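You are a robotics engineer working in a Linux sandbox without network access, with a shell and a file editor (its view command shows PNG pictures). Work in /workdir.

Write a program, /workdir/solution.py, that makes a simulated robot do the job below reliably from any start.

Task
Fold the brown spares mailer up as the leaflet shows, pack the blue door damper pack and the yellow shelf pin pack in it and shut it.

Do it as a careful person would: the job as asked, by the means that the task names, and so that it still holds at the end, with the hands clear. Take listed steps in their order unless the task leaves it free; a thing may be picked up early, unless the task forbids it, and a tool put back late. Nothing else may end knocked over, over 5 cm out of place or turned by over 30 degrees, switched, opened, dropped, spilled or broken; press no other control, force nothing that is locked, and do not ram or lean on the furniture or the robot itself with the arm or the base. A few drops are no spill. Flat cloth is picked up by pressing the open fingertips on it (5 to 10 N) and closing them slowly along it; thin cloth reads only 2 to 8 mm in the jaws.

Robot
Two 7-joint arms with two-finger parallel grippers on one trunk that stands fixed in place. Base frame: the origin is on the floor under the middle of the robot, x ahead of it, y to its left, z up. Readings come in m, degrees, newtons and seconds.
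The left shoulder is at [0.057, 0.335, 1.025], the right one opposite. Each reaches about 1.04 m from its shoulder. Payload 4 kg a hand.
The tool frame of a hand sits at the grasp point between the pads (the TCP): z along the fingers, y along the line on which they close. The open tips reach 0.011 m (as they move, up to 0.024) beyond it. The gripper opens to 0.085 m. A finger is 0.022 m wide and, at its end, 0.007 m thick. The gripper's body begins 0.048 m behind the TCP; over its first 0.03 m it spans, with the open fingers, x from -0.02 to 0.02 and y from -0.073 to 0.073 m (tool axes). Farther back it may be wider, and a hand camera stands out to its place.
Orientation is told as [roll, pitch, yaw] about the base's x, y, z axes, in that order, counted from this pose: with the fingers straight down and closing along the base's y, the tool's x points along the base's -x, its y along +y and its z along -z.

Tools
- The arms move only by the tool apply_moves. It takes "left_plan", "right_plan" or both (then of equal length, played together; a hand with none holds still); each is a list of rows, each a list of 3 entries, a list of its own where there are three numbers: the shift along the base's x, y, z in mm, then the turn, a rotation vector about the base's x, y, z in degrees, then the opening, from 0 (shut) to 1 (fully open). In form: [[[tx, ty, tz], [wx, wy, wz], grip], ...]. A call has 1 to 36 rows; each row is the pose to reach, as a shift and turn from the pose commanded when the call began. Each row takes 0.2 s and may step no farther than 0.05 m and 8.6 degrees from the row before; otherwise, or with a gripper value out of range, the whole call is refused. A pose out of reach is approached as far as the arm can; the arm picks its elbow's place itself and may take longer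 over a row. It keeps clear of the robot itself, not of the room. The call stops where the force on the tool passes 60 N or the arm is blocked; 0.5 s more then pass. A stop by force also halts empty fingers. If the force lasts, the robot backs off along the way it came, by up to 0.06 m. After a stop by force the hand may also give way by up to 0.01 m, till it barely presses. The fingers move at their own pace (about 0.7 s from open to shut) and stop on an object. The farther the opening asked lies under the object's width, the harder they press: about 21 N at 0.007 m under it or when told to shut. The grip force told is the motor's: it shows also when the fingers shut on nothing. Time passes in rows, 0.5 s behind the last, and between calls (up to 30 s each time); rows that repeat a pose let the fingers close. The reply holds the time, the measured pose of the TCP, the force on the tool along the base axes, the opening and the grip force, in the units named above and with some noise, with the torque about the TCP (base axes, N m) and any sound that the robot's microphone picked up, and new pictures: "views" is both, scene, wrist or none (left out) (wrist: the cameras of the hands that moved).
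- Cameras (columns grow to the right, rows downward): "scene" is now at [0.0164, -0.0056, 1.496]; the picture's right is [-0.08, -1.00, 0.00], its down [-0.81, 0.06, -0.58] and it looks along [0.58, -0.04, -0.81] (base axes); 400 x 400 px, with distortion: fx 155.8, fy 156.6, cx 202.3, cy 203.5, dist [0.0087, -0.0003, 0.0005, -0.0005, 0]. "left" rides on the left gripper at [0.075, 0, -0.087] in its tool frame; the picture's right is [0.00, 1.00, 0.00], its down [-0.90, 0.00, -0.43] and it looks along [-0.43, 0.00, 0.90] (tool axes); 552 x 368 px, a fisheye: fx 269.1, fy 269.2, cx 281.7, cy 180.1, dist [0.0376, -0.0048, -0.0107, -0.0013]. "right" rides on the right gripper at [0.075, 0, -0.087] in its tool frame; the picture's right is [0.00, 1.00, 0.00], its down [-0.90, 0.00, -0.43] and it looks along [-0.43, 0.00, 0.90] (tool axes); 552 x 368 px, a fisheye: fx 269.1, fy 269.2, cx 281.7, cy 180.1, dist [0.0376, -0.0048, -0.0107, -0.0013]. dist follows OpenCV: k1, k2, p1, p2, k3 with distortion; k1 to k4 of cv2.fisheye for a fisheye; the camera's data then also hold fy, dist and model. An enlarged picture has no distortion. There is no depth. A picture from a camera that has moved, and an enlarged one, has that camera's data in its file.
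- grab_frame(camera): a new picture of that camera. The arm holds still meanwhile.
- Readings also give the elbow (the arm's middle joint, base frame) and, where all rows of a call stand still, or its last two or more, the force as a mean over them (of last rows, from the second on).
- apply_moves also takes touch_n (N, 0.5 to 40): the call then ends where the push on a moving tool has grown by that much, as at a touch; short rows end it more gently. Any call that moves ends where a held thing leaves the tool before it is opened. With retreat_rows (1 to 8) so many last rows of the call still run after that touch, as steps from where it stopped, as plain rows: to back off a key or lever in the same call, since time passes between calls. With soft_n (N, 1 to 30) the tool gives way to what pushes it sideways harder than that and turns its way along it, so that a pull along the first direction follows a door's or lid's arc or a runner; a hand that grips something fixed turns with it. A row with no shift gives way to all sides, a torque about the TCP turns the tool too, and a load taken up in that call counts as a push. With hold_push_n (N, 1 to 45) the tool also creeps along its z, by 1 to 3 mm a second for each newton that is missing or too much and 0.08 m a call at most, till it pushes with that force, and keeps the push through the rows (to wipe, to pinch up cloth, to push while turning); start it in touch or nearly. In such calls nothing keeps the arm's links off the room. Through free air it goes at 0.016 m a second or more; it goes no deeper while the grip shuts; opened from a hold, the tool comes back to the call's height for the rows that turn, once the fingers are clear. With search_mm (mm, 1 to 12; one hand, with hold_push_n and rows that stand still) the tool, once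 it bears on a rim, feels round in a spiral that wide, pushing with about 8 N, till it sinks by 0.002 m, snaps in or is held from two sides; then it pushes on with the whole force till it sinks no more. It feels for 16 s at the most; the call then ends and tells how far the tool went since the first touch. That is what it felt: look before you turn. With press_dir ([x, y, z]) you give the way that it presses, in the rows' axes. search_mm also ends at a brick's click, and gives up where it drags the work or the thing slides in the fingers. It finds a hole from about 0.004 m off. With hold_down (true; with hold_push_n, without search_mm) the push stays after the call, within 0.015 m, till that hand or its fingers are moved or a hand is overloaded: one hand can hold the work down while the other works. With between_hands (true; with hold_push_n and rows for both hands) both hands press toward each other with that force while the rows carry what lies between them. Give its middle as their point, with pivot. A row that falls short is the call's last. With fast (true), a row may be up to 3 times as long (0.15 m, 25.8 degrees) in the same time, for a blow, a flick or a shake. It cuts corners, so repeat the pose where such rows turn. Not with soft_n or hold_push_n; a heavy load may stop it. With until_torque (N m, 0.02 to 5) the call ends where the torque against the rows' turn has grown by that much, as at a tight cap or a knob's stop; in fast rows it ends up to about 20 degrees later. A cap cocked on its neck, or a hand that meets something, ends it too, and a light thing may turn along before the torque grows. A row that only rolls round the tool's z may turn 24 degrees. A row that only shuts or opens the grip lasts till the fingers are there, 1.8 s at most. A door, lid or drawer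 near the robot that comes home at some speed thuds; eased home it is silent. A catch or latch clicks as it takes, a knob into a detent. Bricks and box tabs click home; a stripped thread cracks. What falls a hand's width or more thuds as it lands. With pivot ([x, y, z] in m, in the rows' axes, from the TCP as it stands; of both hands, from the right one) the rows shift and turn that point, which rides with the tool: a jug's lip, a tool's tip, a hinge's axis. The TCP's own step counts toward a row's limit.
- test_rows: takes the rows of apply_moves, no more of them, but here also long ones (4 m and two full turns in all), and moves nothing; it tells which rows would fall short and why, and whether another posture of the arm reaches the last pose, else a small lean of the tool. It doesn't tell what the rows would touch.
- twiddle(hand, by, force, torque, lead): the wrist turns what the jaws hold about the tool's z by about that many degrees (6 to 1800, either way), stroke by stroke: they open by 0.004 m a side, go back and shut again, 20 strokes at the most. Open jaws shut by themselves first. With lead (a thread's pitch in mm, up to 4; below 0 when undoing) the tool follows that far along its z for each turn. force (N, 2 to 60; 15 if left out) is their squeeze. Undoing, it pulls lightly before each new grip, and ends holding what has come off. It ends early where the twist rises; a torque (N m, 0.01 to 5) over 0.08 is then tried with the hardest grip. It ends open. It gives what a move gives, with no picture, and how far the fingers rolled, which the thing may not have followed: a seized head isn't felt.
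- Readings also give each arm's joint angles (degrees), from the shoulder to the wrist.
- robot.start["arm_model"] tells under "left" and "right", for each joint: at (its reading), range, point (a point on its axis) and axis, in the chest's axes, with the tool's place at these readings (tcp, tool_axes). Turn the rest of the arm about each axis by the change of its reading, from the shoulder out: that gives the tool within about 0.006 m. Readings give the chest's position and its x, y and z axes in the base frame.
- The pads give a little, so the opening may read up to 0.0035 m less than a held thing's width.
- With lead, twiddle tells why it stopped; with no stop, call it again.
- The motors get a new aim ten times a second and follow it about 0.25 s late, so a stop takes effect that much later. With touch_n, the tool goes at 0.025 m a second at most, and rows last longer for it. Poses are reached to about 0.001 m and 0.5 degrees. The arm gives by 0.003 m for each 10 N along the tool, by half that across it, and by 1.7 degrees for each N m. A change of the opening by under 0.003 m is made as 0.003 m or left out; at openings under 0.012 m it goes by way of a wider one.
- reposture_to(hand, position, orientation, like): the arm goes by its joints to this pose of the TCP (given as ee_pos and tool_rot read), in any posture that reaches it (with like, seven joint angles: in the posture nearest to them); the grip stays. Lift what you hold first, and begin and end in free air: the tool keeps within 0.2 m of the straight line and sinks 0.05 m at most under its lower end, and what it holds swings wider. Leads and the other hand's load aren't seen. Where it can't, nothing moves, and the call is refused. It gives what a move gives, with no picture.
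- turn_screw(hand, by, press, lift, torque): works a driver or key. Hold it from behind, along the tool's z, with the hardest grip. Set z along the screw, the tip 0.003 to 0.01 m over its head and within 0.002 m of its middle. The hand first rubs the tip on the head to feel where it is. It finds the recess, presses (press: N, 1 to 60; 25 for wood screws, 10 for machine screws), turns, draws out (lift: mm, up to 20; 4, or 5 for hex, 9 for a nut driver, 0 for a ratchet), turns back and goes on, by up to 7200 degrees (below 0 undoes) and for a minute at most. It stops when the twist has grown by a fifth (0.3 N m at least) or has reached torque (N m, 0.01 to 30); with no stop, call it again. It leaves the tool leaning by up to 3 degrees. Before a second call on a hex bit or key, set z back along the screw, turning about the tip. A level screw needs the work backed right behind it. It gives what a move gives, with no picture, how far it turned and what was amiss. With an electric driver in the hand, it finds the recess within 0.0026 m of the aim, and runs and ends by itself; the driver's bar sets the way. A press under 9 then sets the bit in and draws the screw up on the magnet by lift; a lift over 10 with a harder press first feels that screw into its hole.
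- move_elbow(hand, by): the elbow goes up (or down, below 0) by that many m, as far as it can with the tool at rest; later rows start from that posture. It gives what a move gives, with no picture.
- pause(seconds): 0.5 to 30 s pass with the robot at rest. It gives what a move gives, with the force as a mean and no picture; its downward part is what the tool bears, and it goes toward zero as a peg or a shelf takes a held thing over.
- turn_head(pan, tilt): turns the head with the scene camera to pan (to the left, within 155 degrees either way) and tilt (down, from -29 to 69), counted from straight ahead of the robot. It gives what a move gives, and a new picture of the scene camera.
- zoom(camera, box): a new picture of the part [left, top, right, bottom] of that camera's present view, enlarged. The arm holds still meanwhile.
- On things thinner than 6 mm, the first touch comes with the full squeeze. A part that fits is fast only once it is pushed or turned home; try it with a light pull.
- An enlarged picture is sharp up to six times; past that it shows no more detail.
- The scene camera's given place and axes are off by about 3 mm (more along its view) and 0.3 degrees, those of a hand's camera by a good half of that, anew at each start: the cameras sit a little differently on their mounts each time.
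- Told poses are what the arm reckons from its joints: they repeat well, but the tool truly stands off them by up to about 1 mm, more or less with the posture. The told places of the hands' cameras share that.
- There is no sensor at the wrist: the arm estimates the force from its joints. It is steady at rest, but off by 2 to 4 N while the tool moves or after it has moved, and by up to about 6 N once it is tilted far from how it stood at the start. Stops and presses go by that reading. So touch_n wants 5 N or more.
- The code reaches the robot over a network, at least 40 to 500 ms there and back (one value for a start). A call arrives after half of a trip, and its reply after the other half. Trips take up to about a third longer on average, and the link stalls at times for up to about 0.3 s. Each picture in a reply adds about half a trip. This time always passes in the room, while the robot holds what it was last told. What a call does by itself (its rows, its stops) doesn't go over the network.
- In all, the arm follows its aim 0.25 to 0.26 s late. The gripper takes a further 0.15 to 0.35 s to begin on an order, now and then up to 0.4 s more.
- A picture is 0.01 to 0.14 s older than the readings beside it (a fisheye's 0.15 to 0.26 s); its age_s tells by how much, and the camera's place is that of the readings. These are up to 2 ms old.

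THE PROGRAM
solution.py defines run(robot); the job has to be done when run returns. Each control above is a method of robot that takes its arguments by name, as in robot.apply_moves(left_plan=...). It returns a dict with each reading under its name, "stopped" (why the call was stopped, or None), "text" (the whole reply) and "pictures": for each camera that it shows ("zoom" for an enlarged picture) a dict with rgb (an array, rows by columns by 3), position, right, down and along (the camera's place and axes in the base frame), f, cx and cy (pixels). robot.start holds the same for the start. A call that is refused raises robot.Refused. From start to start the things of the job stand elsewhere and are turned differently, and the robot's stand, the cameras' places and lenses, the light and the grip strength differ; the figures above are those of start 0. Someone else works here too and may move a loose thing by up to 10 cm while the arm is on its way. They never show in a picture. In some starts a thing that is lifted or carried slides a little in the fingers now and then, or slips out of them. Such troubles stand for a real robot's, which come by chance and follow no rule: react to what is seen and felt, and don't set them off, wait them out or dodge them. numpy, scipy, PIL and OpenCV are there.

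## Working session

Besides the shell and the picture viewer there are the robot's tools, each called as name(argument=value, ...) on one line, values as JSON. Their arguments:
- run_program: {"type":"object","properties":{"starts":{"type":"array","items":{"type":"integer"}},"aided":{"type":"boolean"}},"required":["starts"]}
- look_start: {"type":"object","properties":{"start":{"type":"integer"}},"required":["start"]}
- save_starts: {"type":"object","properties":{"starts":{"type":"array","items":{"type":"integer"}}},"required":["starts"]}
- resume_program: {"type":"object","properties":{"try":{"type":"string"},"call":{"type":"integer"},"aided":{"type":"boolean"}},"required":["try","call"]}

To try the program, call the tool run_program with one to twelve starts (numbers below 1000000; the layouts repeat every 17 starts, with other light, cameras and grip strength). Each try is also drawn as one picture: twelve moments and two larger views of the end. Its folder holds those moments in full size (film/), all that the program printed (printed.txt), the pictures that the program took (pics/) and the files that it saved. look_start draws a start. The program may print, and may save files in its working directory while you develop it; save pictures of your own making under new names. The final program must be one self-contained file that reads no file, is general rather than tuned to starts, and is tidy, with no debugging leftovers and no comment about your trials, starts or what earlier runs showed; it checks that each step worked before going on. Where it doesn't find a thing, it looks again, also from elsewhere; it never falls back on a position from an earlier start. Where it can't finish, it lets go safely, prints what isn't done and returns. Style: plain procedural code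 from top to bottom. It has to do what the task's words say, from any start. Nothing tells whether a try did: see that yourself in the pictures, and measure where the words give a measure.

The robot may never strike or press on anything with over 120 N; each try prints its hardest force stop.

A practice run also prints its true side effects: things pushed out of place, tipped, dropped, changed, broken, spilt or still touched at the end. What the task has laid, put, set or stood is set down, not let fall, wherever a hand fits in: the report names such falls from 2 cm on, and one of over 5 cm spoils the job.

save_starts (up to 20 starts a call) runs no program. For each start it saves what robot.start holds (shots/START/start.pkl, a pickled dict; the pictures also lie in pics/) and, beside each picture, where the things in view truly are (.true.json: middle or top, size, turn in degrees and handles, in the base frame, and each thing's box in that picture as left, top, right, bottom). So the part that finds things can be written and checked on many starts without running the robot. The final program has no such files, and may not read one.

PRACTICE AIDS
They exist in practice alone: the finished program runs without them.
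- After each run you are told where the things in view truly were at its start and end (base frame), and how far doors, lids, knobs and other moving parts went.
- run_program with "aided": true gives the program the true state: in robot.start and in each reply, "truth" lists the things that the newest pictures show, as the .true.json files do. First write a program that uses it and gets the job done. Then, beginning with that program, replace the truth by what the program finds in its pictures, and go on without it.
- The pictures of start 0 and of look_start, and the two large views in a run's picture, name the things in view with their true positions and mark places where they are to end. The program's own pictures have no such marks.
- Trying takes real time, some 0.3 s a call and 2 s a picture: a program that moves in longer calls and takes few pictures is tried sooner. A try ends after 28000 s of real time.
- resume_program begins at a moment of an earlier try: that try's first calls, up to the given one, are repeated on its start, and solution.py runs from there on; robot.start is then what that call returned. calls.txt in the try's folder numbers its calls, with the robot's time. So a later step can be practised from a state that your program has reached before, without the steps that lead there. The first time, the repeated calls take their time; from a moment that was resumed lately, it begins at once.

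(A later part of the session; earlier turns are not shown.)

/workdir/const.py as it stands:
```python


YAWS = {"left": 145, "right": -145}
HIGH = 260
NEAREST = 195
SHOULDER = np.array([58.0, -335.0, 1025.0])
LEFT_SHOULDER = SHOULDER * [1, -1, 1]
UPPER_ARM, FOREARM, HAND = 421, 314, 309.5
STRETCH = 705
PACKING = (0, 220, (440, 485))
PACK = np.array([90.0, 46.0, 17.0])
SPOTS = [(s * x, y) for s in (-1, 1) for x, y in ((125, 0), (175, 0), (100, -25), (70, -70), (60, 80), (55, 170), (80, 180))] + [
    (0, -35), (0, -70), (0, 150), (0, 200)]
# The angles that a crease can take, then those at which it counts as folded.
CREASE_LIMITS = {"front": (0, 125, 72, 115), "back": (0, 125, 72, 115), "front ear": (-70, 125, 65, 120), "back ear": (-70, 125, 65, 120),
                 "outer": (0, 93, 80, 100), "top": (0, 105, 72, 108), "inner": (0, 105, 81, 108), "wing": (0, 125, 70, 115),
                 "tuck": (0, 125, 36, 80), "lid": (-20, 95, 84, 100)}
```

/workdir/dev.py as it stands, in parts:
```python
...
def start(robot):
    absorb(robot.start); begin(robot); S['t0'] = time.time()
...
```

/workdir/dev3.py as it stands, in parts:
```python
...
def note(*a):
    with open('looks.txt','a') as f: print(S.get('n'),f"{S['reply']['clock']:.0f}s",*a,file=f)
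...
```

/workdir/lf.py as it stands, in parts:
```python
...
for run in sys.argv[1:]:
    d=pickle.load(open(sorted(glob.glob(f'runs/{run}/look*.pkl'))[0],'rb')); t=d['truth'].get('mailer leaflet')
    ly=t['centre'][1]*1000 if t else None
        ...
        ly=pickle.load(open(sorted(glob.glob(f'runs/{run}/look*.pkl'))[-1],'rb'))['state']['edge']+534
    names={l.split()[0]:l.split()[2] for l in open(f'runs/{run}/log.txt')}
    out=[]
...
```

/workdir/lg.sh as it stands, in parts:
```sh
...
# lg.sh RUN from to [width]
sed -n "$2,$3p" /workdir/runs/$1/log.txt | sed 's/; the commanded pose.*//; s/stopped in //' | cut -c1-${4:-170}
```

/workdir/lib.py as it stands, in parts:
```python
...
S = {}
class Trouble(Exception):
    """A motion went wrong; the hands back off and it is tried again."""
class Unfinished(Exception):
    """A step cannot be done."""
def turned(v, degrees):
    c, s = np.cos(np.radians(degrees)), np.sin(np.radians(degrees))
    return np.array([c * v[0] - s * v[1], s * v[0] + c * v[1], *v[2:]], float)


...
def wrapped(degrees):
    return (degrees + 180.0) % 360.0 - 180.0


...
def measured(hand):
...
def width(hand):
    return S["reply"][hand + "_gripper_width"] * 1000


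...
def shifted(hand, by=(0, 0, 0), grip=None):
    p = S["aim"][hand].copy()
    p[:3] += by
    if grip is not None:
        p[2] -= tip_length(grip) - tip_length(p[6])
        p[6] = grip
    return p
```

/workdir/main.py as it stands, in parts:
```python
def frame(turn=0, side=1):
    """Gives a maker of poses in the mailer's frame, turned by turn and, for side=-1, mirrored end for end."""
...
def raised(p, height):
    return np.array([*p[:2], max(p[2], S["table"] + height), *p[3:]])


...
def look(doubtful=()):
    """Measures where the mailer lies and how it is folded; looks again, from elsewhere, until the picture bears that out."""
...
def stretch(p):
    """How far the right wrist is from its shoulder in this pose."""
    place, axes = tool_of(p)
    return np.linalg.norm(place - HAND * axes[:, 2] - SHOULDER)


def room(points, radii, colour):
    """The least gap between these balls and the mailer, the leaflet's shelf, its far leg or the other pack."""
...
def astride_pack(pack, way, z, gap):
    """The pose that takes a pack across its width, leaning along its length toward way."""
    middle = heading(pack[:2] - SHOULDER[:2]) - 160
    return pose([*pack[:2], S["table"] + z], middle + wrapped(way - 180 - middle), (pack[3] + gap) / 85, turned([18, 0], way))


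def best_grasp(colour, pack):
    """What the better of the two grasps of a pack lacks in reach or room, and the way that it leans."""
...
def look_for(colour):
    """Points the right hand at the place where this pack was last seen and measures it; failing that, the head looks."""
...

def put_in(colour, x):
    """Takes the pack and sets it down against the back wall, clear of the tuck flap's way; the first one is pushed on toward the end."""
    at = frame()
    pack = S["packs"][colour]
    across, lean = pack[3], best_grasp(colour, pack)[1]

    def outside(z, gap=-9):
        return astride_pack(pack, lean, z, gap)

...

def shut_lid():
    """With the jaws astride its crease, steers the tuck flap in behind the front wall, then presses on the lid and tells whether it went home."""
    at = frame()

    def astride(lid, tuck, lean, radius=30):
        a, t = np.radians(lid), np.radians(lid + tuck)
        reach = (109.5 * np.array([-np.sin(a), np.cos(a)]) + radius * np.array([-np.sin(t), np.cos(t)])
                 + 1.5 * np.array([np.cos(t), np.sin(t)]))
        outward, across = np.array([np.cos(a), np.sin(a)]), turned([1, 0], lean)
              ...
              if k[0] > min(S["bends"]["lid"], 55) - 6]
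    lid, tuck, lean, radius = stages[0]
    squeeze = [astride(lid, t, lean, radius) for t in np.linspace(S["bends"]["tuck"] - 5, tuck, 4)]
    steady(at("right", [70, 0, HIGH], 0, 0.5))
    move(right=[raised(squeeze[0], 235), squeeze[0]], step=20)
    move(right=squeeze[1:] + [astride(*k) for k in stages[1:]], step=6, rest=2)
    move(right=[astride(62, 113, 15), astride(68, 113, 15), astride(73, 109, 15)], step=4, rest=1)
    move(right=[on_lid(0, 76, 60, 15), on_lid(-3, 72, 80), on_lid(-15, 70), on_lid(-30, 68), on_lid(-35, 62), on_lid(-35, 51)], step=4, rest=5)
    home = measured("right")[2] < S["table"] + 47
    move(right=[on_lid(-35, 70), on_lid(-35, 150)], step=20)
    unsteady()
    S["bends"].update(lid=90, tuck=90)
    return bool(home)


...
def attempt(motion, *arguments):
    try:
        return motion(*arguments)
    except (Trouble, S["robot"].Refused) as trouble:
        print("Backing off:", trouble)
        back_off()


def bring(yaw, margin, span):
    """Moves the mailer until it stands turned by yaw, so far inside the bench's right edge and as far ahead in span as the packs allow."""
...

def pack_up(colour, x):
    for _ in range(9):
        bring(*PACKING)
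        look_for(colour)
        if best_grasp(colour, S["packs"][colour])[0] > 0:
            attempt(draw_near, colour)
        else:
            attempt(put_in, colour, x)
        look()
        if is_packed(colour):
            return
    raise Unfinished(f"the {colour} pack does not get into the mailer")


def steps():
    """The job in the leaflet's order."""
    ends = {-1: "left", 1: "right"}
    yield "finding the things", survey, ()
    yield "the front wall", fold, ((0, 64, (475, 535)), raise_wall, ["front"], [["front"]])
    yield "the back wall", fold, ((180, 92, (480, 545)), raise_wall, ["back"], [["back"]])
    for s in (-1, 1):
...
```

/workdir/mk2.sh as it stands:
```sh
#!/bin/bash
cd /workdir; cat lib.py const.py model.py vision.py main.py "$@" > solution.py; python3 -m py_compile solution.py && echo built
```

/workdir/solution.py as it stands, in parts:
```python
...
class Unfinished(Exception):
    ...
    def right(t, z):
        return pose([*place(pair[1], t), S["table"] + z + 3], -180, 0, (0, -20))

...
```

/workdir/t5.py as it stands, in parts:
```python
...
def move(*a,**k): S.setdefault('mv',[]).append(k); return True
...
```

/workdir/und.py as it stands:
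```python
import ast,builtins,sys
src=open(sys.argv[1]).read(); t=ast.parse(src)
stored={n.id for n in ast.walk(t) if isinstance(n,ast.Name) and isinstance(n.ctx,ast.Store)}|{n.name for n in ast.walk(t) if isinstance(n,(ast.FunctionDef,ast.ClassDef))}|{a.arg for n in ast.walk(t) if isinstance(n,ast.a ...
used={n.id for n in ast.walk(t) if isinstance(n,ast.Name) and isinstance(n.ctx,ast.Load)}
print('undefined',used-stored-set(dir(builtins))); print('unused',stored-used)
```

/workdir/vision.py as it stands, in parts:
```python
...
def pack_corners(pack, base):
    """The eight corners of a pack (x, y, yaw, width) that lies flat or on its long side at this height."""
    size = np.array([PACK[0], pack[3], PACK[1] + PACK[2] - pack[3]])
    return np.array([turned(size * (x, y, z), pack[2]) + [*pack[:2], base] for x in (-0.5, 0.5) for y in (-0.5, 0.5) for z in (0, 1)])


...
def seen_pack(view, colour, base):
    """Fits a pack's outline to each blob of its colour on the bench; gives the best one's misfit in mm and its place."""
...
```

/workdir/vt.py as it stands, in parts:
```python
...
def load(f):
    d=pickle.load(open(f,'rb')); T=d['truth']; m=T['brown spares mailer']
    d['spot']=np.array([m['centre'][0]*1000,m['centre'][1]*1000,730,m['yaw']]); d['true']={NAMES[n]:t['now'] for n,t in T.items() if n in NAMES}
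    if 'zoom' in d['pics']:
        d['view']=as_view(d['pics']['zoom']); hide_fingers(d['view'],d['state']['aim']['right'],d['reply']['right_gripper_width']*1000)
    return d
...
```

```bash
cd /workdir; for s in 44 53; do echo == $s; grep -n "put_in\|shut_lid\|carry" runs/041_start$s/log.txt | sed 's/; the commanded pose.*//; s/stopped in //' | cut -d: -f2- | awk '$1>225' | cut -c1-200; done
```

```text
== 44
230 677 pack_up/put_in/put_in r[288 -66 30] F[1 0 1] w68  
231 679 pack_up/put_in/put_in r[289 -66 5] F[-2 1 2] w68  
232 680 pack_up/put_in/put_in r[287 -68 11] F[-2 1 0] w45 b=([769,-47,739],-137,0) 
233 685 pack_up/put_in/put_in r[-18 -7 82] F[1 0 0] w45 b=([471,3,815],-89,0) 
234 689 pack_up/put_in/put_in r[-18 13 20] F[0 0 2] w45 M=([490,24,731],1,0) b=([471,24,760],-89,26) STOP row 17 (right hand): the force on the tool changed by as much as was asked
235 691 pack_up/put_in/put_in r[-18 13 20] F[0 0 1] w54 b=([472,19,741],-89,0) 
236 693 pack_up/put_in/put_in r[-18 -3 52] F[0 0 0] w54  
237 695 pack_up/put_in/put_in r[28 -5 57] F[-2 1 0] w0  
238 698 pack_up/put_in/put_in r[-5 12 12] F[-3 -1 0] w0 M=([483,23,731],1,0) b=([439,17,741],-84,0) 
239 701 pack_up/put_in/put_in r[ 1 -61 256] F[-1 1 0] w47  
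252 749 pack_up/put_in/put_in r[207 -105 31] F[0 -1 1] w68  
253 750 pack_up/put_in/put_in r[207 -105 6] F[0 1 1] w68  
254 753 pack_up/put_in/put_in r[207 -104 12] F[2 2 0] w46 y=([700,-89,739],-54,0) 
255 759 pack_up/put_in/put_in r[176 -94 43] F[-1 1 -1] w46 y=([650,-59,771],142,17) 
256 763 pack_up/put_in/put_in r[19 -8 82] F[-1 0 0] w46 M=([483,26,731],2,0) b=([439,18,741],-83,0) y=([502,29,814],91,0) 
257 768 pack_up/put_in/put_in r[19 12 10] F[0 1 3] w46 M=([484,40,731],4,0) b=([440,30,741],-81,0) y=([502,49,742],91,0) 
258 770 pack_up/put_in/put_in r[19 12 9] F[-1 1 2] w55 b=([438,30,741],-81,0) y=([502,49,741],91,0) 
259 771 pack_up/put_in/put_in r[19 -3 53] F[-1 0 -1] w55  
260 774 pack_up/put_in/put_in r[-1 -60 262] F[0 -1 0] w47  
263 786 bring/carry r[ 2 -56 20] F[-1 1 1] w46  
264 788 bring/carry r[ 0 -56 28] F[-1 1 1] w3 M=([482,39,732],4,0) b=([436,29,741],-81,0) y=([501,49,741],91,0) 
265 789 bring/carry r[-5 -73 25] F[-1 1 1] w3 M=([483,23,732],0,0) b=([436,16,742],-85,0) y=([502,31,742],87,0) 
266 791 bring/carry r[ 0 -55 21] F[1 1 0] w47 M=([483,23,731],0,0) b=([437,16,741],-85,0) y=([503,32,741],87,0) 
269 805 shut_lid/steady l[-101 -22 70] F[1 2 0] w0 r[70 0 256] F[-2 0 0] w42  
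270 807 shut_lid/steady l[-94 -23 60] F[-7 8 30] w0 LBE=91 LFE=91 M=([486,22,731],0,0) b=([439,15,741],-85,0) y=([505,30,741],87,0) 
271 810 shut_lid r[ 9 45 199] F[0 2 1] w26 lid=-1 TF=55 
272 816 shut_lid r[10 -24 97] F[-1 -4 6] w42 lid=55 TF=107 
273 819 shut_lid r[10 -24 69] F[-1 -5 7] w57 lid=73 TF=103 b=([440,15,741],-85,0) 
274 824 shut_lid r[10 -68 53] F[-5 5 28] w86 lid=83 RLW=89 TF=96 M=([486,21,731],0,0) b=([440,14,741],-85,0) y=([506,30,741],87,0) 
275 827 shut_lid r[10 -77 142] F[-2 0 0] w85 BW=91 lid=82 TF=97 M=([489,17,731],-2,0) b=([442,12,741],-88,0) y=([508,24,741],85,0) 
276 829 shut_lid/unsteady l[-141 90 200] F[1 -1 1] w0 LFE=90 
279 843 shut_lid/steady l[-101 -22 70] F[0 1 0] w0 r[70 0 257] F[-1 2 1] w43  
280 845 shut_lid/steady l[-93 -23 60] F[-9 8 31] w0 LBE=91 LFE=91 M=([491,15,731],-2,0) b=([444,10,741],-88,0) y=([511,23,741],85,0) 
281 848 shut_lid r[ 9 -30 116] F[-1 -1 2] w40 b=([444,10,741],-87,0) 
282 850 shut_lid r[ 9 -21 98] F[-1 0 2] w40  
283 853 shut_lid r[11 -22 71] F[0 -3 7] w60 lid=84 TF=95 
284 859 shut_lid r[10 -67 53] F[-6 4 28] w86 lid=82 TF=96 b=([445,10,741],-88,0) y=([511,22,741],85,0) 
285 861 shut_lid r[ 9 -77 143] F[0 0 0] w85 TF=97 M=([493,12,731],-4,0) b=([446,8,741],-89,0) y=([513,19,741],83,0) 
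286 863 shut_lid/unsteady l[-140 89 200] F[1 2 1] w0 LFE=90 
289 876 shut_lid/steady l[-101 -23 70] F[1 1 0] w0 r[70 0 257] F[-2 0 0] w42  
290 878 shut_lid/steady l[-93 -24 60] F[-7 6 28] w0 LBE=91 M=([495,10,731],-4,0) b=([448,6,741],-89,0) y=([515,17,741],83,0) 
291 881 shut_lid r[ 9 -27 112] F[0 -1 1] w42 LFE=91 
292 884 shut_lid r[ 9 -21 98] F[-1 0 1] w43  
293 888 shut_lid r[10 -22 70] F[-1 -3 8] w61 lid=84 TF=95 
294 893 shut_lid r[10 -67 53] F[-7 4 28] w86 lid=83 TF=96 
295 895 shut_lid r[ 9 -77 143] F[-1 1 -1] w85 lid=82 TF=97 M=([497,7,731],-5,0) b=([449,4,741],-91,0) y=([517,13,741],82,0) 
296 897 shut_lid/unsteady l[-140 89 200] F[2 3 0] w0 LFE=90 
== 53
236 619 bring/carry r[ 0 -56 20] F[1 0 -1] w47  
237 620 bring/carry r[ 0 -57 28] F[1 -1 -1] w3 M=([499,-95,732],89,0) 
238 626 bring/carry r[-15 54 25] F[0 0 0] w3 M=([499,-92,732],-75,0) 
239 627 bring/carry r[-1 56 25] F[-1 1 0] w3 M=([499,-92,732],-90,0) 
240 628 bring/carry r[ 0 -56 21] F[1 1 0] w47 M=([500,-92,731],-90,0) 
253 672 bring/carry r[ 0 -42 258] F[1 -1 -1] w26  
254 677 bring/carry r[-1 -56 21] F[0 1 0] w47  
255 678 bring/carry r[-1 -56 28] F[0 0 0] w3 M=([500,-91,732],-90,0) 
256 682 bring/carry r[-11 -31 24] F[0 -1 0] w3 M=([469,-24,732],0,0) 
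257 683 bring/carry r[ 0 -56 20] F[-1 0 -1] w46 M=([469,-23,731],0,0) 
274 737 pack_up/put_in/put_in r[343 -160 29] F[-1 0 1] w68  
275 739 pack_up/put_in/put_in r[343 -159 5] F[-1 0 2] w68  
276 741 pack_up/put_in/put_in r[341 -160 10] F[0 -1 -1] w45 b=([795,-196,739],-143,0) 
277 745 pack_up/put_in/put_in r[-18 -7 82] F[1 1 0] w45 b=([455,-58,815],-89,0) 
278 748 pack_up/put_in/put_in r[-18 -3 56] F[-1 1 -1] w45 b=([454,-54,797],-90,14) STOP row 8 (right hand): the force on the tool changed by as much as was asked
279 752 pack_up/put_in/put_in r[343 -160 42] F[-1 0 -1] w45 b=([795,-197,782],-143,13) 
280 755 pack_up/put_in/put_in r[344 -159 8] F[-1 0 3] w45 b=([796,-196,748],-143,12) 
288 777 pack_up/put_in/put_in r[321 -177 30] F[-1 0 0] w68  
289 778 pack_up/put_in/put_in r[322 -176 6] F[-2 -1 2] w68  
290 780 pack_up/put_in/put_in r[320 -178 11] F[0 -1 0] w45 b=([795,-198,739],-143,0) 
291 785 pack_up/put_in/put_in r[-18 -7 83] F[0 0 -1] w45 b=([455,-31,815],-89,0) 
292 789 pack_up/put_in/put_in r[-17 12 9] F[0 1 2] w45 M=([472,-21,731],1,0) b=([455,-11,742],-89,0) 
293 791 pack_up/put_in/put_in r[-18 13 9] F[-1 0 0] w54 b=([455,-11,741],-89,0) 
294 792 pack_up/put_in/put_in r[-18 -3 52] F[-1 0 -1] w54  
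295 794 pack_up/put_in/put_in r[28 -4 57] F[-1 0 0] w0  
296 797 pack_up/put_in/put_in r[-5 12 12] F[-1 1 0] w0 M=([463,-21,731],0,0) b=([422,-12,741],-94,0) 
297 800 pack_up/put_in/put_in r[ 0 -59 255] F[-1 1 1] w46  
310 843 pack_up/put_in/put_in r[235 24 31] F[0 0 1] w68  
311 845 pack_up/put_in/put_in r[235 24 7] F[-1 0 1] w68  
312 847 pack_up/put_in/put_in r[235 23 12] F[-1 0 0] w45 y=([702,25,739],-100,0) 
313 850 pack_up/put_in/put_in r[20 -8 83] F[0 -1 0] w45 M=([463,-14,731],4,0) b=([422,-8,741],-90,0) y=([483,-6,814],-90,0) 
314 855 pack_up/put_in/put_in r[20 13 18] F[-1 -1 1] w45 M=([465,1,731],8,0) b=([423,4,741],-86,0) y=([483,12,761],-90,27) STOP row 18 (right hand): the force on the tool changed by as much as was ask
315 856 pack_up/put_in/put_in r[20 13 18] F[-1 -1 0] w54 y=([481,12,741],-84,0) 
316 858 pack_up/put_in/put_in r[19 -3 52] F[0 0 -2] w54  
317 860 pack_up/put_in/put_in r[ 0 -61 260] F[0 0 0] w46  
320 872 bring/carry r[ 0 -56 21] F[0 2 -1] w47  
321 874 bring/carry r[ 0 -57 29] F[0 1 -1] w3 M=([465,2,731],7,0) b=([424,4,741],-86,0) 
322 875 bring/carry r[-7 -82 26] F[-1 2 -1] w3 BW=90 M=([469,-24,732],0,0) b=([428,-16,742],-94,0) y=([486,-16,742],-91,0) 
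323 876 bring/carry r[ 1 -57 21] F[-1 0 1] w47 M=([469,-24,731],0,0) b=([428,-16,741],-93,0) y=([486,-16,741],-91,0) 
326 890 shut_lid/steady l[-101 -22 71] F[2 -1 3] w0 r[70 0 257] F[0 0 -2] w43  
327 891 shut_lid/steady l[-95 -23 60] F[-8 6 30] w0 M=([470,-25,731],0,0) b=([429,-17,741],-93,0) y=([487,-17,741],-91,0) 
328 893 shut_lid r[10 46 200] F[0 0 1] w26 lid=0 TF=51 
329 899 shut_lid r[10 -23 97] F[0 -4 7] w42 LBE=91 lid=54 RLW=88 TF=109 b=([429,-18,741],-93,0) 
330 902 shut_lid r[10 -22 70] F[-1 -4 6] w59 LFE=91 lid=69 TF=105 
331 907 shut_lid r[10 -75 41] F[-2 2 10] w86 FW=89 lid=91 RLW=89 TF=88 M=([471,-26,731],0,0) b=([430,-18,741],-94,0) y=([488,-18,741],-91,0) 
332 909 shut_lid r[10 -77 144] F[0 0 -2] w85 BW=91 
333 911 shut_lid/unsteady l[-141 90 200] F[2 0 2] w0 LFE=90 
336 924 shut_lid/steady l[-100 -22 69] F[-1 -1 3] w0 r[70 0 256] F[-2 0 -1] w43  
337 926 shut_lid/steady l[-94 -24 60] F[-7 7 30] w0 LBE=91 M=([473,-28,731],0,0) b=([432,-20,741],-93,0) y=([490,-20,741],-91,0) 
338 928 shut_lid r[ 9 -28 113] F[-1 2 0] w43  
339 930 shut_lid r[ 9 -21 97] F[0 2 1] w40  
340 933 shut_lid r[10 -20 67] F[0 0 1] w58  
341 939 shut_lid r[10 -73 41] F[-1 0 8] w86  
342 941 shut_lid r[ 9 -77 143] F[-1 0 -2] w85  
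343 942 shut_lid/unsteady l[-140 89 200] F[2 -1 2] w0  
346 955 shut_lid/steady l[-101 -22 70] F[2 1 2] w0 r[70 0 256] F[-1 -1 0] w42  
347 957 shut_lid/steady l[-94 -24 60] F[-6 5 29] w0 LBE=91 M=([475,-30,731],0,0) b=([434,-22,741],-93,0) y=([492,-21,741],-90,0) 
348 960 shut_lid r[ 9 -28 113] F[0 1 0] w42 M=([475,-30,731],1,0) 
349 962 shut_lid r[10 -21 97] F[-1 1 1] w42  
350 965 shut_lid r[10 -20 67] F[0 0 1] w57  
351 970 shut_lid r[10 -73 41] F[-2 1 9] w86 M=([476,-30,731],1,0) 
352 972 shut_lid r[ 9 -77 143] F[0 2 -1] w85 y=([492,-22,741],-90,0) 
353 974 shut_lid/unsteady l[-140 89 200] F[1 0 1] w0  
```

```bash
cd /workdir && for s in 44 53 52 43; do echo == $s; tail -14 runs/041_start$s/looks.txt | cut -c1-200; done
```

```text
== 44
241 704s #25 pack_up/is_packed/<genexpr> blue m1.9 [438  19  97  46] [-0.6  2.4  0.7]
241 704s #25 pack_up/is_packed/<genexpr> blue m3.6 [442  18  94  46] [ 2.6  1.3 -2. ]
243 712s #26 _run_module_as_main/pack_up/look_f yellow m0.6 [852 165 124  46] [ 0.6  0.5 -0.6]
249 733s #27 pack_up/look q0.76 [483  24 729   1] err [ 0.1  0.6 -0.6 -0.1] 
251 743s #28 _run_module_as_main/pack_up/look_f yellow m0.4 [700 -89 126  46] [ 0.5 -0.   1. ]
251 743s OFF yellow 14
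262 776s #29 pack_up/look q0.67 [484  40 729   4] err [-0.4 -0.5 -0.6  0.2] 
262 776s #29 pack_up/is_packed/<genexpr> yellow m0.5 [502  50  92  46] [0.2 1.  0.7]
262 776s #29 pack_up/is_packed/<genexpr> yellow m2.1 [501  46  91  46] [-0.7 -3.2 -0.4]
268 796s #30 bring/look q0.73 [484  22 729   0] err [ 0.6 -0.9 -0.6  0.4] 
278 833s #31 look q0.84 [488  16 729  -2] err [-0.7 -1.5 -0.6 -0.1] lid=90/82
288 867s #32 look q0.83 [492  11 729  -3] err [-0.6 -1.  -0.6  0.8] lid=88/82
298 901s #33 look q0.81 [496   6 729  -5] err [-0.6 -0.6 -0.6 -0.1] lid=92/82 w+1=79/89
301 912s real 2362
== 53
301 810s #36 _run_module_as_main/pack_up/look_f yellow m0.6 [855  43  80  46] [ 2.   1.2 -0.3]
307 829s #37 pack_up/look q0.65 [463 -21 730   0] err [ 0.2  0.  -0.1 -0.1] 
307 829s #37 pack_up/is_packed/<genexpr> yellow m2.3 [696  23  74  46] [-4.5 -2.4 -6.3]
307 829s #37 pack_up/is_packed/<genexpr> yellow m3.9 [686  18  72  46] [-15.4  -7.1  -8.3]
309 837s #38 _run_module_as_main/pack_up/look_f yellow m0.5 [701  24  80  46] [ 0.3 -0.7  0. ]
309 837s OFF yellow 22
319 862s #39 pack_up/look q0.55 [465   2 730   7] err [ 0.4  0.6 -0.1 -1. ] 
319 862s #39 pack_up/is_packed/<genexpr> yellow m0.8 [482  12  98  46] [ 0.9 -0.4  2. ]
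319 862s #39 pack_up/is_packed/<genexpr> yellow m1.9 [481   7  97  46] [ 0.  -5.2  1.5]
325 881s #40 bring/look q0.63 [469 -25 730   0] err [ 0.5 -1.1 -0.1  0. ] 
335 915s #41 look q0.78 [472 -28 730   0] err [ 0.8 -1.8 -0.1  0. ] lid=91/91 w-1=79/90 w+1=79/89
345 946s #42 look q0.77 [474 -29 730   0] err [ 1.1 -1.2 -0.1  0.1] lid=92/91 w-1=75/90 w+1=79/89
355 978s #43 look q0.78 [476 -32 730   0] err [ 0.3 -1.6 -0.1 -0.6] lid=91/91 w-1=75/90 w+1=74/89
358 986s real 2573
== 52
273 745s #30 _run_module_as_main/pack_up/look_f yellow m0.5 [687 -89 117  46] [-0.1  1.2  0.1]
273 745s OFF yellow -20
288 789s #31 pack_up/look q0.78 [485  23 730   0] err [ 0.   0.5 -0.3  0.1] 
288 789s #31 pack_up/is_packed/<genexpr> yellow m6.3 [661 -85  84  17] [-26.8   4.9 -32.6]
290 797s #32 _run_module_as_main/pack_up/look_f blue m1.3 [445  31  84  46] [-5.3  2.4  5.3]
290 797s #32 _run_module_as_main/pack_up/look_f yellow m0.4 [688 -89 117  46] [-0.2  1.1  0.1]
290 797s OFF yellow 0
301 828s #33 pack_up/look q0.73 [485  30 730   1] err [ 0.2  0.7 -0.3 -0.2] 
301 828s #33 pack_up/is_packed/<genexpr> yellow m0.5 [504  40  92  46] [-0.6  0.5  1.9]
301 828s #33 pack_up/is_packed/<genexpr> yellow m1.9 [503  36  91  46] [-1.6 -3.2  1.1]
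311 863s #34 look q0.87 [487  25 730   0] err [-0.9 -0.8 -0.3  0.1] lid=91/91 w+1=79/89
321 895s #35 look q0.85 [493  19 730  -2] err [-1.2 -0.5 -0.3 -0.2] lid=90/91 w+1=79/89
331 928s #36 look q0.88 [495  16 730  -2] err [-1.3 -1.1 -0.3 -0.2] lid=89/91 w+1=79/89 tuck=96/88
334 937s real 2442
== 43
299 877s #34 pack_up/look q0.76 [473  86 731   0] err [1.1 0.9 1.1 0.7] 
301 885s #35 _run_module_as_main/pack_up/look_f yellow m4.0 [837  61  25  46] [-7.6 -2.8 -0.3]
304 890s #36 pack_up/look_for/scan_for_packs yellow m1.9 [838  71  26  46] [-7.5  6.7  0.7]
306 895s #37 _run_module_as_main/pack_up/look_f yellow m0.8 [846  65  25  46] [1.2 0.8 0.3]
312 913s #38 pack_up/look q0.75 [473  86 731   0] err [1.1 1.2 1.1 0.7] 
314 920s #39 _run_module_as_main/pack_up/look_f yellow m0.3 [753   9  25  46] [ 0.8 -0.3 -0.3]
314 920s OFF yellow -35
326 956s #40 pack_up/look q0.76 [473  85 731   0] err [1.6 1.3 1.1 0.5] 
326 956s #40 pack_up/is_packed/<genexpr> yellow m1.3 [491  79  89  46] [0.4 4.4 0.3]
326 956s #40 pack_up/is_packed/<genexpr> yellow m2.9 [490  78  89  46] [-0.7  2.5  0.4]
336 991s #41 look q0.78 [475  81 731  -2] err [1.4 1.1 1.1 0.7] lid=96/82 w+1=77/89
346 1024s #42 look q0.84 [477  78 731  -3] err [ 1.1  1.3  1.1 -0.3] lid=90/82 w+1=68/89
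356 1057s #43 look q0.81 [479  74 731  -5] err [ 0.9  1.2  1.1 -0.2] lid=93/82 w+1=58/89
359 1067s real 2758
```

```bash
cd /workdir && python3 - <<'E'
s=open('main.py').read()
def rep(a,b):
    global s
    assert s.count(a)==1,a
    s=s.replace(a,b)
i=s.index('def put_in(colour, x):'); j=s.index('def shut_lid():')
s=s[:i]+'''def in_mailer(x, y, z, gap, turn=0):
    return frame()("right", [x, y, z], turn - 90, gap / 85, (0, -18))


def over_mailer():
    return frame()("right", [0, -60, HIGH], -90, 0.55)


def holding(pack):
    return abs(width("right") - pack[3] + 1) < 4.5


def leave_pack(x, gap):
    """Lets go of a pack in the mailer; the first one, if it was set down flat, is pushed on toward the end to make room."""
    flat = S["aim"]["right"][2] < S["table"] + 13
    move(right=[shifted("right", grip=gap / 85)], rest=3)
    move(right=[in_mailer(x, -2, 52, gap)], step=15)
    if x < 0 and flat:
        move(right=[in_mailer(0, -2, 52, 0), in_mailer(28, -2, 52, 0)], rest=1)
        move(right=[in_mailer(28, 10, 10, 0), in_mailer(-17, 10, 10, 0), in_mailer(-5, 10, 12, 0)], step=10, careful=True)
    move(right=[in_mailer(0, -5, 70, 46), in_mailer(0, -50, 110, 46), over_mailer()])


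def put_in(colour, x):
    """Takes the pack from the bench and sets it down against the mailer's back wall."""
    pack = S["packs"][colour]
    lean, squeeze = best_grasp(colour, pack)[1], pack[3] - 9

    def outside(z, gap=-9):
        return astride_pack(pack, lean, z, gap)

    approach = [outside(z, 22) for z in (HIGH - 20, 180, 120, 70, 30)]
    move(right=[p for p in approach[:3] if stretch(p) < STRETCH] + approach[3:], step=35)
    if not move(right=[outside(6, 22)], step=5, careful=True, touch_n=10):
        raise Trouble("a finger came down on something")
    move(right=[outside(6)], rest=4)
    way = [outside(42)] + [in_mailer(*p, squeeze) for p in ((165, -90, 42), (165, -90, 82), (60, -35, 82), (x, -7, 82))]
    if holding(pack) and move(right=way, step=30, turn=7, careful=True):
        move(right=[in_mailer(x, 2, 71, squeeze), in_mailer(x, 10, 8.5, squeeze)], step=5, careful=True, touch_n=9)
    if not holding(pack):
        raise Trouble(f"the {colour} pack is not in the fingers")
    if S["aim"]["right"][2] > S["table"] + 32:
        move(right=[raised(S["aim"]["right"], 82)] + way[-2::-1], step=30, turn=7, careful=True)
        move(right=[outside(6)], step=5, careful=True, touch_n=9)
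        raise Trouble(f"the {colour} pack met the mailer's rim and is put back")
    leave_pack(x, pack[3] + 8)


def packed_place(colour):
    """This pack's place in the mailer's frame."""
    pack = S["packs"][colour]
    return np.array([*turned(pack[:2] - S["box"][:2], -S["box"][2]), pack[2] - S["box"][2], pack[3]])


def set_right(colour, x):
    """Takes hold of a pack that lies amiss in the mailer and sets it against the back wall."""
    pack = packed_place(colour)
    turn = np.clip(wrapped(2 * pack[2] - 180) / 2, -30, 30)
    y = np.clip(pack[1], -18, 6)
    wide, squeeze = pack[3] + 12, pack[3] - 9
    move(right=[over_mailer(), in_mailer(pack[0], -50, 110, wide), in_mailer(pack[0], y - 9, 70, wide, turn)])
    if not move(right=[in_mailer(pack[0], y, 9, wide, turn)], step=5, careful=True, touch_n=10):
        raise Trouble("a finger came down on something")
    move(right=[in_mailer(pack[0], y, 9, squeeze, turn)], rest=4)
    if not holding(pack):
        raise Trouble(f"the {colour} pack is not in the fingers")
    move(right=[in_mailer(pack[0], y, 13, squeeze, turn)] + [in_mailer(x, y + 10 - pack[1], z, squeeze) for z in (13, 9)], step=5, turn=5, careful=True)
    leave_pack(x, pack[3] + 8)


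def is_packed(colour):
    """Whether the last look shows this pack lying within the mailer's walls."""
    misfit, pack = min((seen_pack(S["view"], colour, S["table"] + z) for z in (3, 3 + PACK[2])), key=lambda found: found[0])
    if misfit < 4:
        S["packs"][colour] = pack
    return misfit < 4 and np.all(np.abs(packed_place(colour)[:2]) < [75, 35])


def is_stowed(colour, x):
    """Whether this pack lies at its own end of the mailer, out of the way of the tuck flap and the lid's wings."""
    corners = pack_corners(packed_place(colour), 0)
    return corners[:, 1].min() > -46 and np.abs(corners[:, 0]).max() < 79 and (x > 0 or corners[:, 0].max() < -8)


'''+s[j:]
rep('''    home = measured("right")[2] < S["table"] + 47
''','''    home = measured("right")[2] - S["aim"]["right"][2] < 9.5
''')
rep('''def pack_up(colour, x):
    for _ in range(9):
        bring(*PACKING)
        look_for(colour)
        if best_grasp(colour, S["packs"][colour])[0] > 0:
            attempt(draw_near, colour)
        else:
            attempt(put_in, colour, x)
        look()
        if is_packed(colour):
            return
    raise Unfinished(f"the {colour} pack does not get into the mailer")
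''','''def pack_up(colour, x):
    """Works on this pack until a look shows it in the mailer, and sets it right there if it lies in the way."""
    packed, corrections = False, 0
    for _ in range(12):
        if packed:
            attempt(set_right, colour, x)
            corrections += 1
        else:
            bring(*PACKING)
            look_for(colour)
            if best_grasp(colour, S["packs"][colour])[0] > 0:
                attempt(draw_near, colour)
            else:
                attempt(put_in, colour, x)
        look()
        packed = is_packed(colour)
        if packed and (is_stowed(colour, x) or corrections >= 3):
            return
    raise Unfinished(f"the {colour} pack does not get into the mailer")
''')
open('main.py','w').write(s)
E
grep -n "fold_tuck\|look" runs/041_start44/log.txt | awk -F: '$1>205 && $1<232' | cut -c1-140; grep -n "fold_tuck" runs/041_start43/log.txt | tail -2| cut -c1-100;  sed -n 212,228p runs/041_start44/calls.txt; grep -h "^2[01]. " runs/041_start44/looks.txt | cut -c1-130
```

```text
206:206 598 bring/look l[-55 140 201] F[2 4 0] w43 r[ 0 -19 265] F[0 -1 0] w0  
207:207 zoom bring/look/hand_view 
208:208 608 fold_tuck/steady l[-57 140 203] F[1 1 0] w16 r[42 -8 259] F[-1 -1 1] w26  
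209:209 613 fold_tuck/steady l[-102 -22 70] F[2 2 0] w0 r[70 0 258] F[-1 0 0] w43  
210:210 615 fold_tuck/steady l[-96 -22 60] F[-9 8 29] w0 LBE=91 LFE=91 M=([488,23,731],0,0) 
211:211 617 fold_tuck r[40 58 183] F[-1 -1 -1] w43  
212:212 619 fold_tuck r[40 58 187] F[0 0 -1] w3 lid=-1 
213:213 624 fold_tuck r[40 58 170] F[-4 -2 4] w3 lid=-7 TF=97 M=([489,24,731],1,0) 
214:214 626 fold_tuck r[40 47 180] F[0 1 4] w3 lid=0 TF=50 
215:215 629 fold_tuck r[40 49 177] F[-1 0 2] w34 lid=-3 
216:216 630 fold_tuck r[39 -3 221] F[-2 1 1] w34  
217:217 632 fold_tuck/unsteady l[-140 90 199] F[1 1 0] w0 LBE=90 
218:218 636 look l[-58 141 199] F[1 3 -2] w0 r[ 0 -20 261] F[-1 0 0] w0  
219:219 zoom look/hand_view 
220:220 646 pack_up/look_for r[219 -88 234] F[0 1 0] w68 LFE=90 
221:221 zoom pack_up/look_for/hand_view 
226:226 663 pack_up/look l[-56 140 200] F[1 3 0] w0 r[ 0 -19 259] F[1 1 1] w0  
227:227 zoom pack_up/look/hand_view 
228:228 670 pack_up/look_for r[194 -110 233] F[-2 1 0] w68  
229:229 zoom pack_up/look_for/hand_view 
238:238 674 fold_tuck r[40 -4 222] F[-1 -2 -1] w34  
239:239 677 fold_tuck/unsteady l[-139 90 200] F[0 0 0] w0 LBE=90 
212 618.8 s apply_moves
213 623.9 s apply_moves
214 626.4 s apply_moves
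215 628.8 s apply_moves
216 630.2 s apply_moves
217 632.4 s apply_moves
218 636.2 s apply_moves
219 636.6 s zoom
220 645.5 s apply_moves
221 645.9 s zoom
222 651.8 s apply_moves
223 654.0 s apply_moves
224 656.3 s apply_moves
225 658.2 s apply_moves
226 663.0 s apply_moves
227 663.4 s zoom
228 670.3 s apply_moves
200 572s #19 look q0.83 [499 -47 729 -90] err [-0.8 -0.7 -0.6  0.2] w+1=88/88
207 598s #20 bring/look q0.76 [487  23 729   0] err [ 0.2 -0.2 -0.6 -0. ] 
219 636s #21 look q0.79 [489  24 729   1] err [ 0.  -0.3 -0.6  0.1] tuck=48/50
```

```bash
cd /workdir && cat > mkres.py <<'E'
# mkres.py: writes dev6.py, which resumes at the look after the tuck flap with staged offsets and slips
import sys, pickle, glob, re, numpy as np
PL = eval(sys.argv[1])
out = {}
for run, plan in PL.items():
    lines = open(f'runs/{run}/log.txt').read().split('\n')
    n = [int(l.split()[0]) for l in lines if 'fold_tuck/unsteady' in l][-1] + 1
    for f in sorted(glob.glob(f'runs/{run}/look*.pkl')):
        d = pickle.load(open(f, 'rb'))
        if d['n'] == n + 1:
            out[round(d['reply']['clock'] - 0.4)] = (d['state'], plan); print(run, 'call', n, d['reply']['clock'])
np.set_printoptions(precision=4, suppress=True)
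open('dev6.py', 'w').write('''

from numpy import array
STATES = ''' + repr(out) + '''
_put_in, _move = put_in, move
def put_in(colour, x):
    d = S['plan'].pop(colour, 0)
    print('STAGE', colour, d); note('STAGE', colour, d)
    if isinstance(d, tuple): S['slip'] = d
    else: S['packs'][colour][:2] += turned([d, 0], best_grasp(colour, S['packs'][colour])[1])
    return _put_in(colour, x)
def move(left=None, right=None, **k):
    if k.get('turn') == 7 and 'slip' in S:
        d = S.pop('slip')
        _move(right=right[:3] + [in_mailer(*d, 37)], **k); _move(right=[shifted('right', grip=0.62)], rest=3); _move(right=[shifted('right', grip=0.43)], rest=3)
        return False
    return _move(left, right, **k)
_steps, _begin = steps, begin
def begin(robot):
    robot.start['pictures'] = {c: robot.grab_frame(camera=c)['pictures'][c] for c in ('right', 'scene')}
    _begin(robot)
    state, plan = STATES[min(STATES, key=lambda c: abs(c - robot.start['clock']))]
    S.update(state, plan=dict(plan))
def steps():
    yield 'look', look, ([['tuck']],)
    yield from list(_steps())[-3:]
''')
E
python3 mkres.py "{'041_start44': dict(blue=-14, yellow=14), '041_start43': dict(blue=-19, yellow=-35), '041_start52': dict(blue=(-18,-7,82), yellow=(40,-21,82)), '041_start53': dict(blue=(30,-24,82), yellow=(90,-50,82))}" && ./mk2.sh dev2.py dev3.py dev6.py && grep -c np.float64 dev6.py; python3 und.py solution.py
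```

```text
041_start44 call 218 636.2
041_start43 call 240 680.7
041_start52 call 240 643.0
041_start53 call 270 722.1
built
4
undefined set()
unused {'_'}
```

resume_program(try="041_start44", call=218, aided=true)

```text
start 44: the program ran to its end; ended at 861 s after 72 calls; force stops 0; side effects: none; picture: runs/042_start44/film.png
truly, at the start (base frame, m): brown spares mailer middle [0.556, -0.113, 0.731], turned -2.0 degrees; blue door damper pack middle [0.831, -0.01, 0.738], turned -137.0 degrees; brown spares mailer inside top [0.556, -0.109, 0.733], turned -2.0 degrees; yellow shelf pin pack middle [0.851, 0.165, 0.738], turned -55.0 degrees; mailer leaflet middle [0.55, 0.334, 0.987], turned 0.0 degrees; brown spares mailer tuck flap middle [0.566, 0.138, 0.731], turned to -0.0 degrees (shut 90.0, open 0.0); brown spares mailer left lid wing middle [0.459, 0.063, 0.731], turned to 0.0 degrees (shut 90.0, open 0.0); brown spares mailer lid middle [0.563, 0.058, 0.731], turned to -0.0 degrees (shut 90.0, open 0.0); brown spares mailer front wall middle [0.552, -0.198, 0.731], turned to -0.0 degrees (shut 90.0, open 0.0); brown spares mailer left front ear middle [0.438, -0.193, 0.731], turned to -0.0 degrees (shut 90.0, open 0.0); brown spares mailer right lid wing middle [0.666, 0.054, 0.731], turned to 0.0 degrees (shut 90.0, open 0.0); brown spares mailer right front ear middle [0.667, -0.202, 0.731], turned to -0.0 degrees (shut 90.0, open 0.0); brown spares mailer back wall middle [0.559, -0.027, 0.731], turned to -0.0 degrees (shut 90.0, open 0.0); brown spares mailer left back ear middle [0.444, -0.024, 0.731], turned to 0.0 degrees (shut 90.0, open 0.0); brown spares mailer left outer wall middle [0.433, -0.108, 0.731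], turned to -0.0 degrees (shut 90.0, open 0.0); brown spares mailer left wall top middle [0.4, -0.107, 0.731], turned to 0.0 degrees (shut 90.0, open 0.0)
truly, at the end (base frame, m): brown spares mailer middle [0.49, 0.011, 0.731], turned -5.0 degrees; blue door damper pack middle [0.443, 0.023, 0.741], turned -97.0 degrees; brown spares mailer inside top [0.49, 0.015, 0.733], turned -5.0 degrees; yellow shelf pin pack middle [0.507, 0.018, 0.741], turned 82.0 degrees; mailer leaflet middle [0.55, 0.334, 0.987], turned 0.0 degrees; brown spares mailer left wall top middle [0.4, 0.019, 0.79], turned to 93.6 degrees (shut 90.0, open 0.0); brown spares mailer back wall middle [0.494, 0.067, 0.761], turned to 91.2 degrees (shut 90.0, open 0.0); brown spares mailer lid middle [0.49, 0.012, 0.788], turned to 91.2 degrees (shut 90.0, open 0.0); brown spares mailer left back ear middle [0.402, 0.049, 0.759], turned to 89.5 degrees (shut 90.0, open 0.0); brown spares mailer left lid wing middle [0.408, 0.018, 0.767], turned to 90.6 degrees (shut 90.0, open 0.0); brown spares mailer right wall top middle [0.58, 0.004, 0.79], turned to 93.2 degrees (shut 90.0, open 0.0); brown spares mailer left inner wall middle [0.404, 0.018, 0.761], turned to 85.7 degrees (shut 90.0, open 0.0); brown spares mailer left outer wall middle [0.396, 0.019, 0.761], turned to 89.5 degrees (shut 90.0, open 0.0); brown spares mailer front wall middle [0.485, -0.046, 0.761], turned to 89.2 degrees (shut 90.0, open 0.0); brown spares mailer tuck flap middle [0.485, -0.043, 0.76], turned to 88.4 degrees (shut 90.0, open 0.0); brown spares mailer right lid wing middle [0.572, 0.005, 0.767], turned to 89.0 degrees (shut 90.0, open 0.0)
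truly, parts that move: brown spares mailer tuck flap turns from 90 (shut) to 0 (open) degrees: -0 at the start, -3.5 to 103.9 on the way, 88.4 at the end; brown spares mailer left lid wing turns from 90 (shut) to 0 (open) degrees: 0 at the start, 0 to 172 on the way, 90.6 at the end; brown spares mailer lid turns from 90 (shut) to 0 (open) degrees: -0 at the start, -16.6 to 91.2 on the way, 91.2 at the end; brown spares mailer front wall turns from 90 (shut) to 0 (open) degrees: -0 at the start, -0 to 165.7 on the way, 89.2 at the end; brown spares mailer left front ear turns from 90 (shut) to 0 (open) degrees: -0 at the start, -78.8 to 163.9 on the way, 89.5 at the end; brown spares mailer right lid wing turns from 90 (shut) to 0 (open) degrees: 0 at the start, 0 to 167.2 on the way, 89 at the end; brown spares mailer right front ear turns from 90 (shut) to 0 (open) degrees: -0 at the start, -78.8 to 166.9 on the way, 89.5 at the end; brown spares mailer back wall turns from 90 (shut) to 0 (open) degrees: -0 at the start, -0 to 162.7 on the way, 91.2 at the end
STAGE blue -14
STAGE yellow 14
The mailer is folded, packed and shut.
```

resume_program(try="041_start52", call=240, aided=true)

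```text
start 52: the program ran to its end; ended at 770 s after 57 calls; force stops 0; side effects: damper pack was dropped, not set down; blue door damper pack was let fall 6 cm into its place; picture: runs/043_start52/film.png
truly, at the start (base frame, m): brown spares mailer middle [0.53, 0.033, 0.731], turned -71.0 degrees; blue door damper pack middle [0.833, -0.117, 0.738], turned 18.0 degrees; brown spares mailer inside top [0.534, 0.035, 0.733], turned -71.0 degrees; yellow shelf pin pack middle [0.846, 0.063, 0.738], turned 117.0 degrees; mailer leaflet middle [0.55, 0.333, 0.987], turned 0.0 degrees; brown spares mailer right front ear middle [0.488, -0.103, 0.731], turned to -0.0 degrees (shut 90.0, open 0.0); brown spares mailer left inner wall middle [0.469, 0.211, 0.731], turned to 0.0 degrees (shut 90.0, open 0.0); brown spares mailer right inner wall middle [0.592, -0.144, 0.731], turned to 0.0 degrees (shut 90.0, open 0.0); brown spares mailer left wall top middle [0.479, 0.181, 0.731], turned to 0.0 degrees (shut 90.0, open 0.0); brown spares mailer left front ear middle [0.413, 0.114, 0.731], turned to -0.0 degrees (shut 90.0, open 0.0); brown spares mailer left outer wall middle [0.49, 0.15, 0.731], turned to -0.0 degrees (shut 90.0, open 0.0); brown spares mailer right wall top middle [0.582, -0.114, 0.731], turned to 0.0 degrees (shut 90.0, open 0.0); brown spares mailer right outer wall middle [0.571, -0.083, 0.731], turned to -0.0 degrees (shut 90.0, open 0.0); brown spares mailer left back ear middle [0.573, 0.17, 0.731], turned to 0.0 degrees (shut 90.0, open 0.0); brown spares mailer front wall middle [0.449, 0.005, 0.731], turned to 0.0 degrees (shut 90.0, open 0.0); brown spares mailer right back ear middle [0.648, -0.047, 0.731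], turned to 0.0 degrees (shut 90.0, open 0.0)
truly, at the end (base frame, m): brown spares mailer middle [0.479, 0.022, 0.731], turned 1.0 degrees; blue door damper pack middle [0.436, 0.029, 0.741], turned 93.0 degrees; brown spares mailer inside top [0.479, 0.026, 0.733], turned 1.0 degrees; yellow shelf pin pack middle [0.846, 0.063, 0.738], turned 117.0 degrees; brown spares mailer tuck flap middle [0.478, 0.067, 0.918], turned to 50.9 degrees (shut 90.0, open 0.0); brown spares mailer lid middle [0.478, 0.083, 0.845], turned to -2.9 degrees (shut 90.0, open 0.0); brown spares mailer left lid wing middle [0.396, 0.059, 0.847], turned to 90.0 degrees (shut 90.0, open 0.0); mailer leaflet middle [0.55, 0.333, 0.987], turned 0.0 degrees; brown spares mailer right lid wing middle [0.561, 0.063, 0.848], turned to 88.0 degrees (shut 90.0, open 0.0); brown spares mailer left wall top middle [0.389, 0.02, 0.79], turned to 93.9 degrees (shut 90.0, open 0.0); brown spares mailer back wall middle [0.478, 0.079, 0.761], turned to 89.3 degrees (shut 90.0, open 0.0); brown spares mailer left back ear middle [0.388, 0.052, 0.76], turned to 89.5 degrees (shut 90.0, open 0.0); brown spares mailer left inner wall middle [0.393, 0.02, 0.761], turned to 85.4 degrees (shut 90.0, open 0.0); brown spares mailer left outer wall middle [0.386, 0.02, 0.761], turned to 89.5 degrees (shut 90.0, open 0.0); brown spares mailer right wall top middle [0.569, 0.024, 0.79], turned to 93.3 degrees (shut 90.0, open 0.0); brown spares mailer right back ear middle [0.569, 0.056, 0.76], turned to 89.5 degrees (shut 90.0, open 0.0)
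truly, parts that move: brown spares mailer right front ear turns from 90 (shut) to 0 (open) degrees: -0 at the start, -78.8 to 168.3 on the way, 89.5 at the end; brown spares mailer left inner wall turns from 90 (shut) to 0 (open) degrees: 0 at the start, -0.1 to 108.4 on the way, 85.4 at the end; brown spares mailer right inner wall turns from 90 (shut) to 0 (open) degrees: 0 at the start, 0 to 108.1 on the way, 86 at the end; brown spares mailer left wall top turns from 90 (shut) to 0 (open) degrees: 0 at the start, -0.5 to 99 on the way, 93.9 at the end; brown spares mailer left front ear turns from 90 (shut) to 0 (open) degrees: -0 at the start, -78.8 to 162.7 on the way, 89.5 at the end; brown spares mailer left outer wall turns from 90 (shut) to 0 (open) degrees: -0 at the start, -0 to 90.5 on the way, 89.5 at the end; brown spares mailer right wall top turns from 90 (shut) to 0 (open) degrees: 0 at the start, -0.4 to 99.5 on the way, 93.3 at the end; brown spares mailer right outer wall turns from 90 (shut) to 0 (open) degrees: -0 at the start, -0 to 90.5 on the way, 89.5 at the end
STAGE blue (-18, -7, 82)
Backing off: the blue pack is not in the fingers
Stopped: the yellow pack is not seen clearly. Not done: packing the yellow pack, shutting the lid
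```

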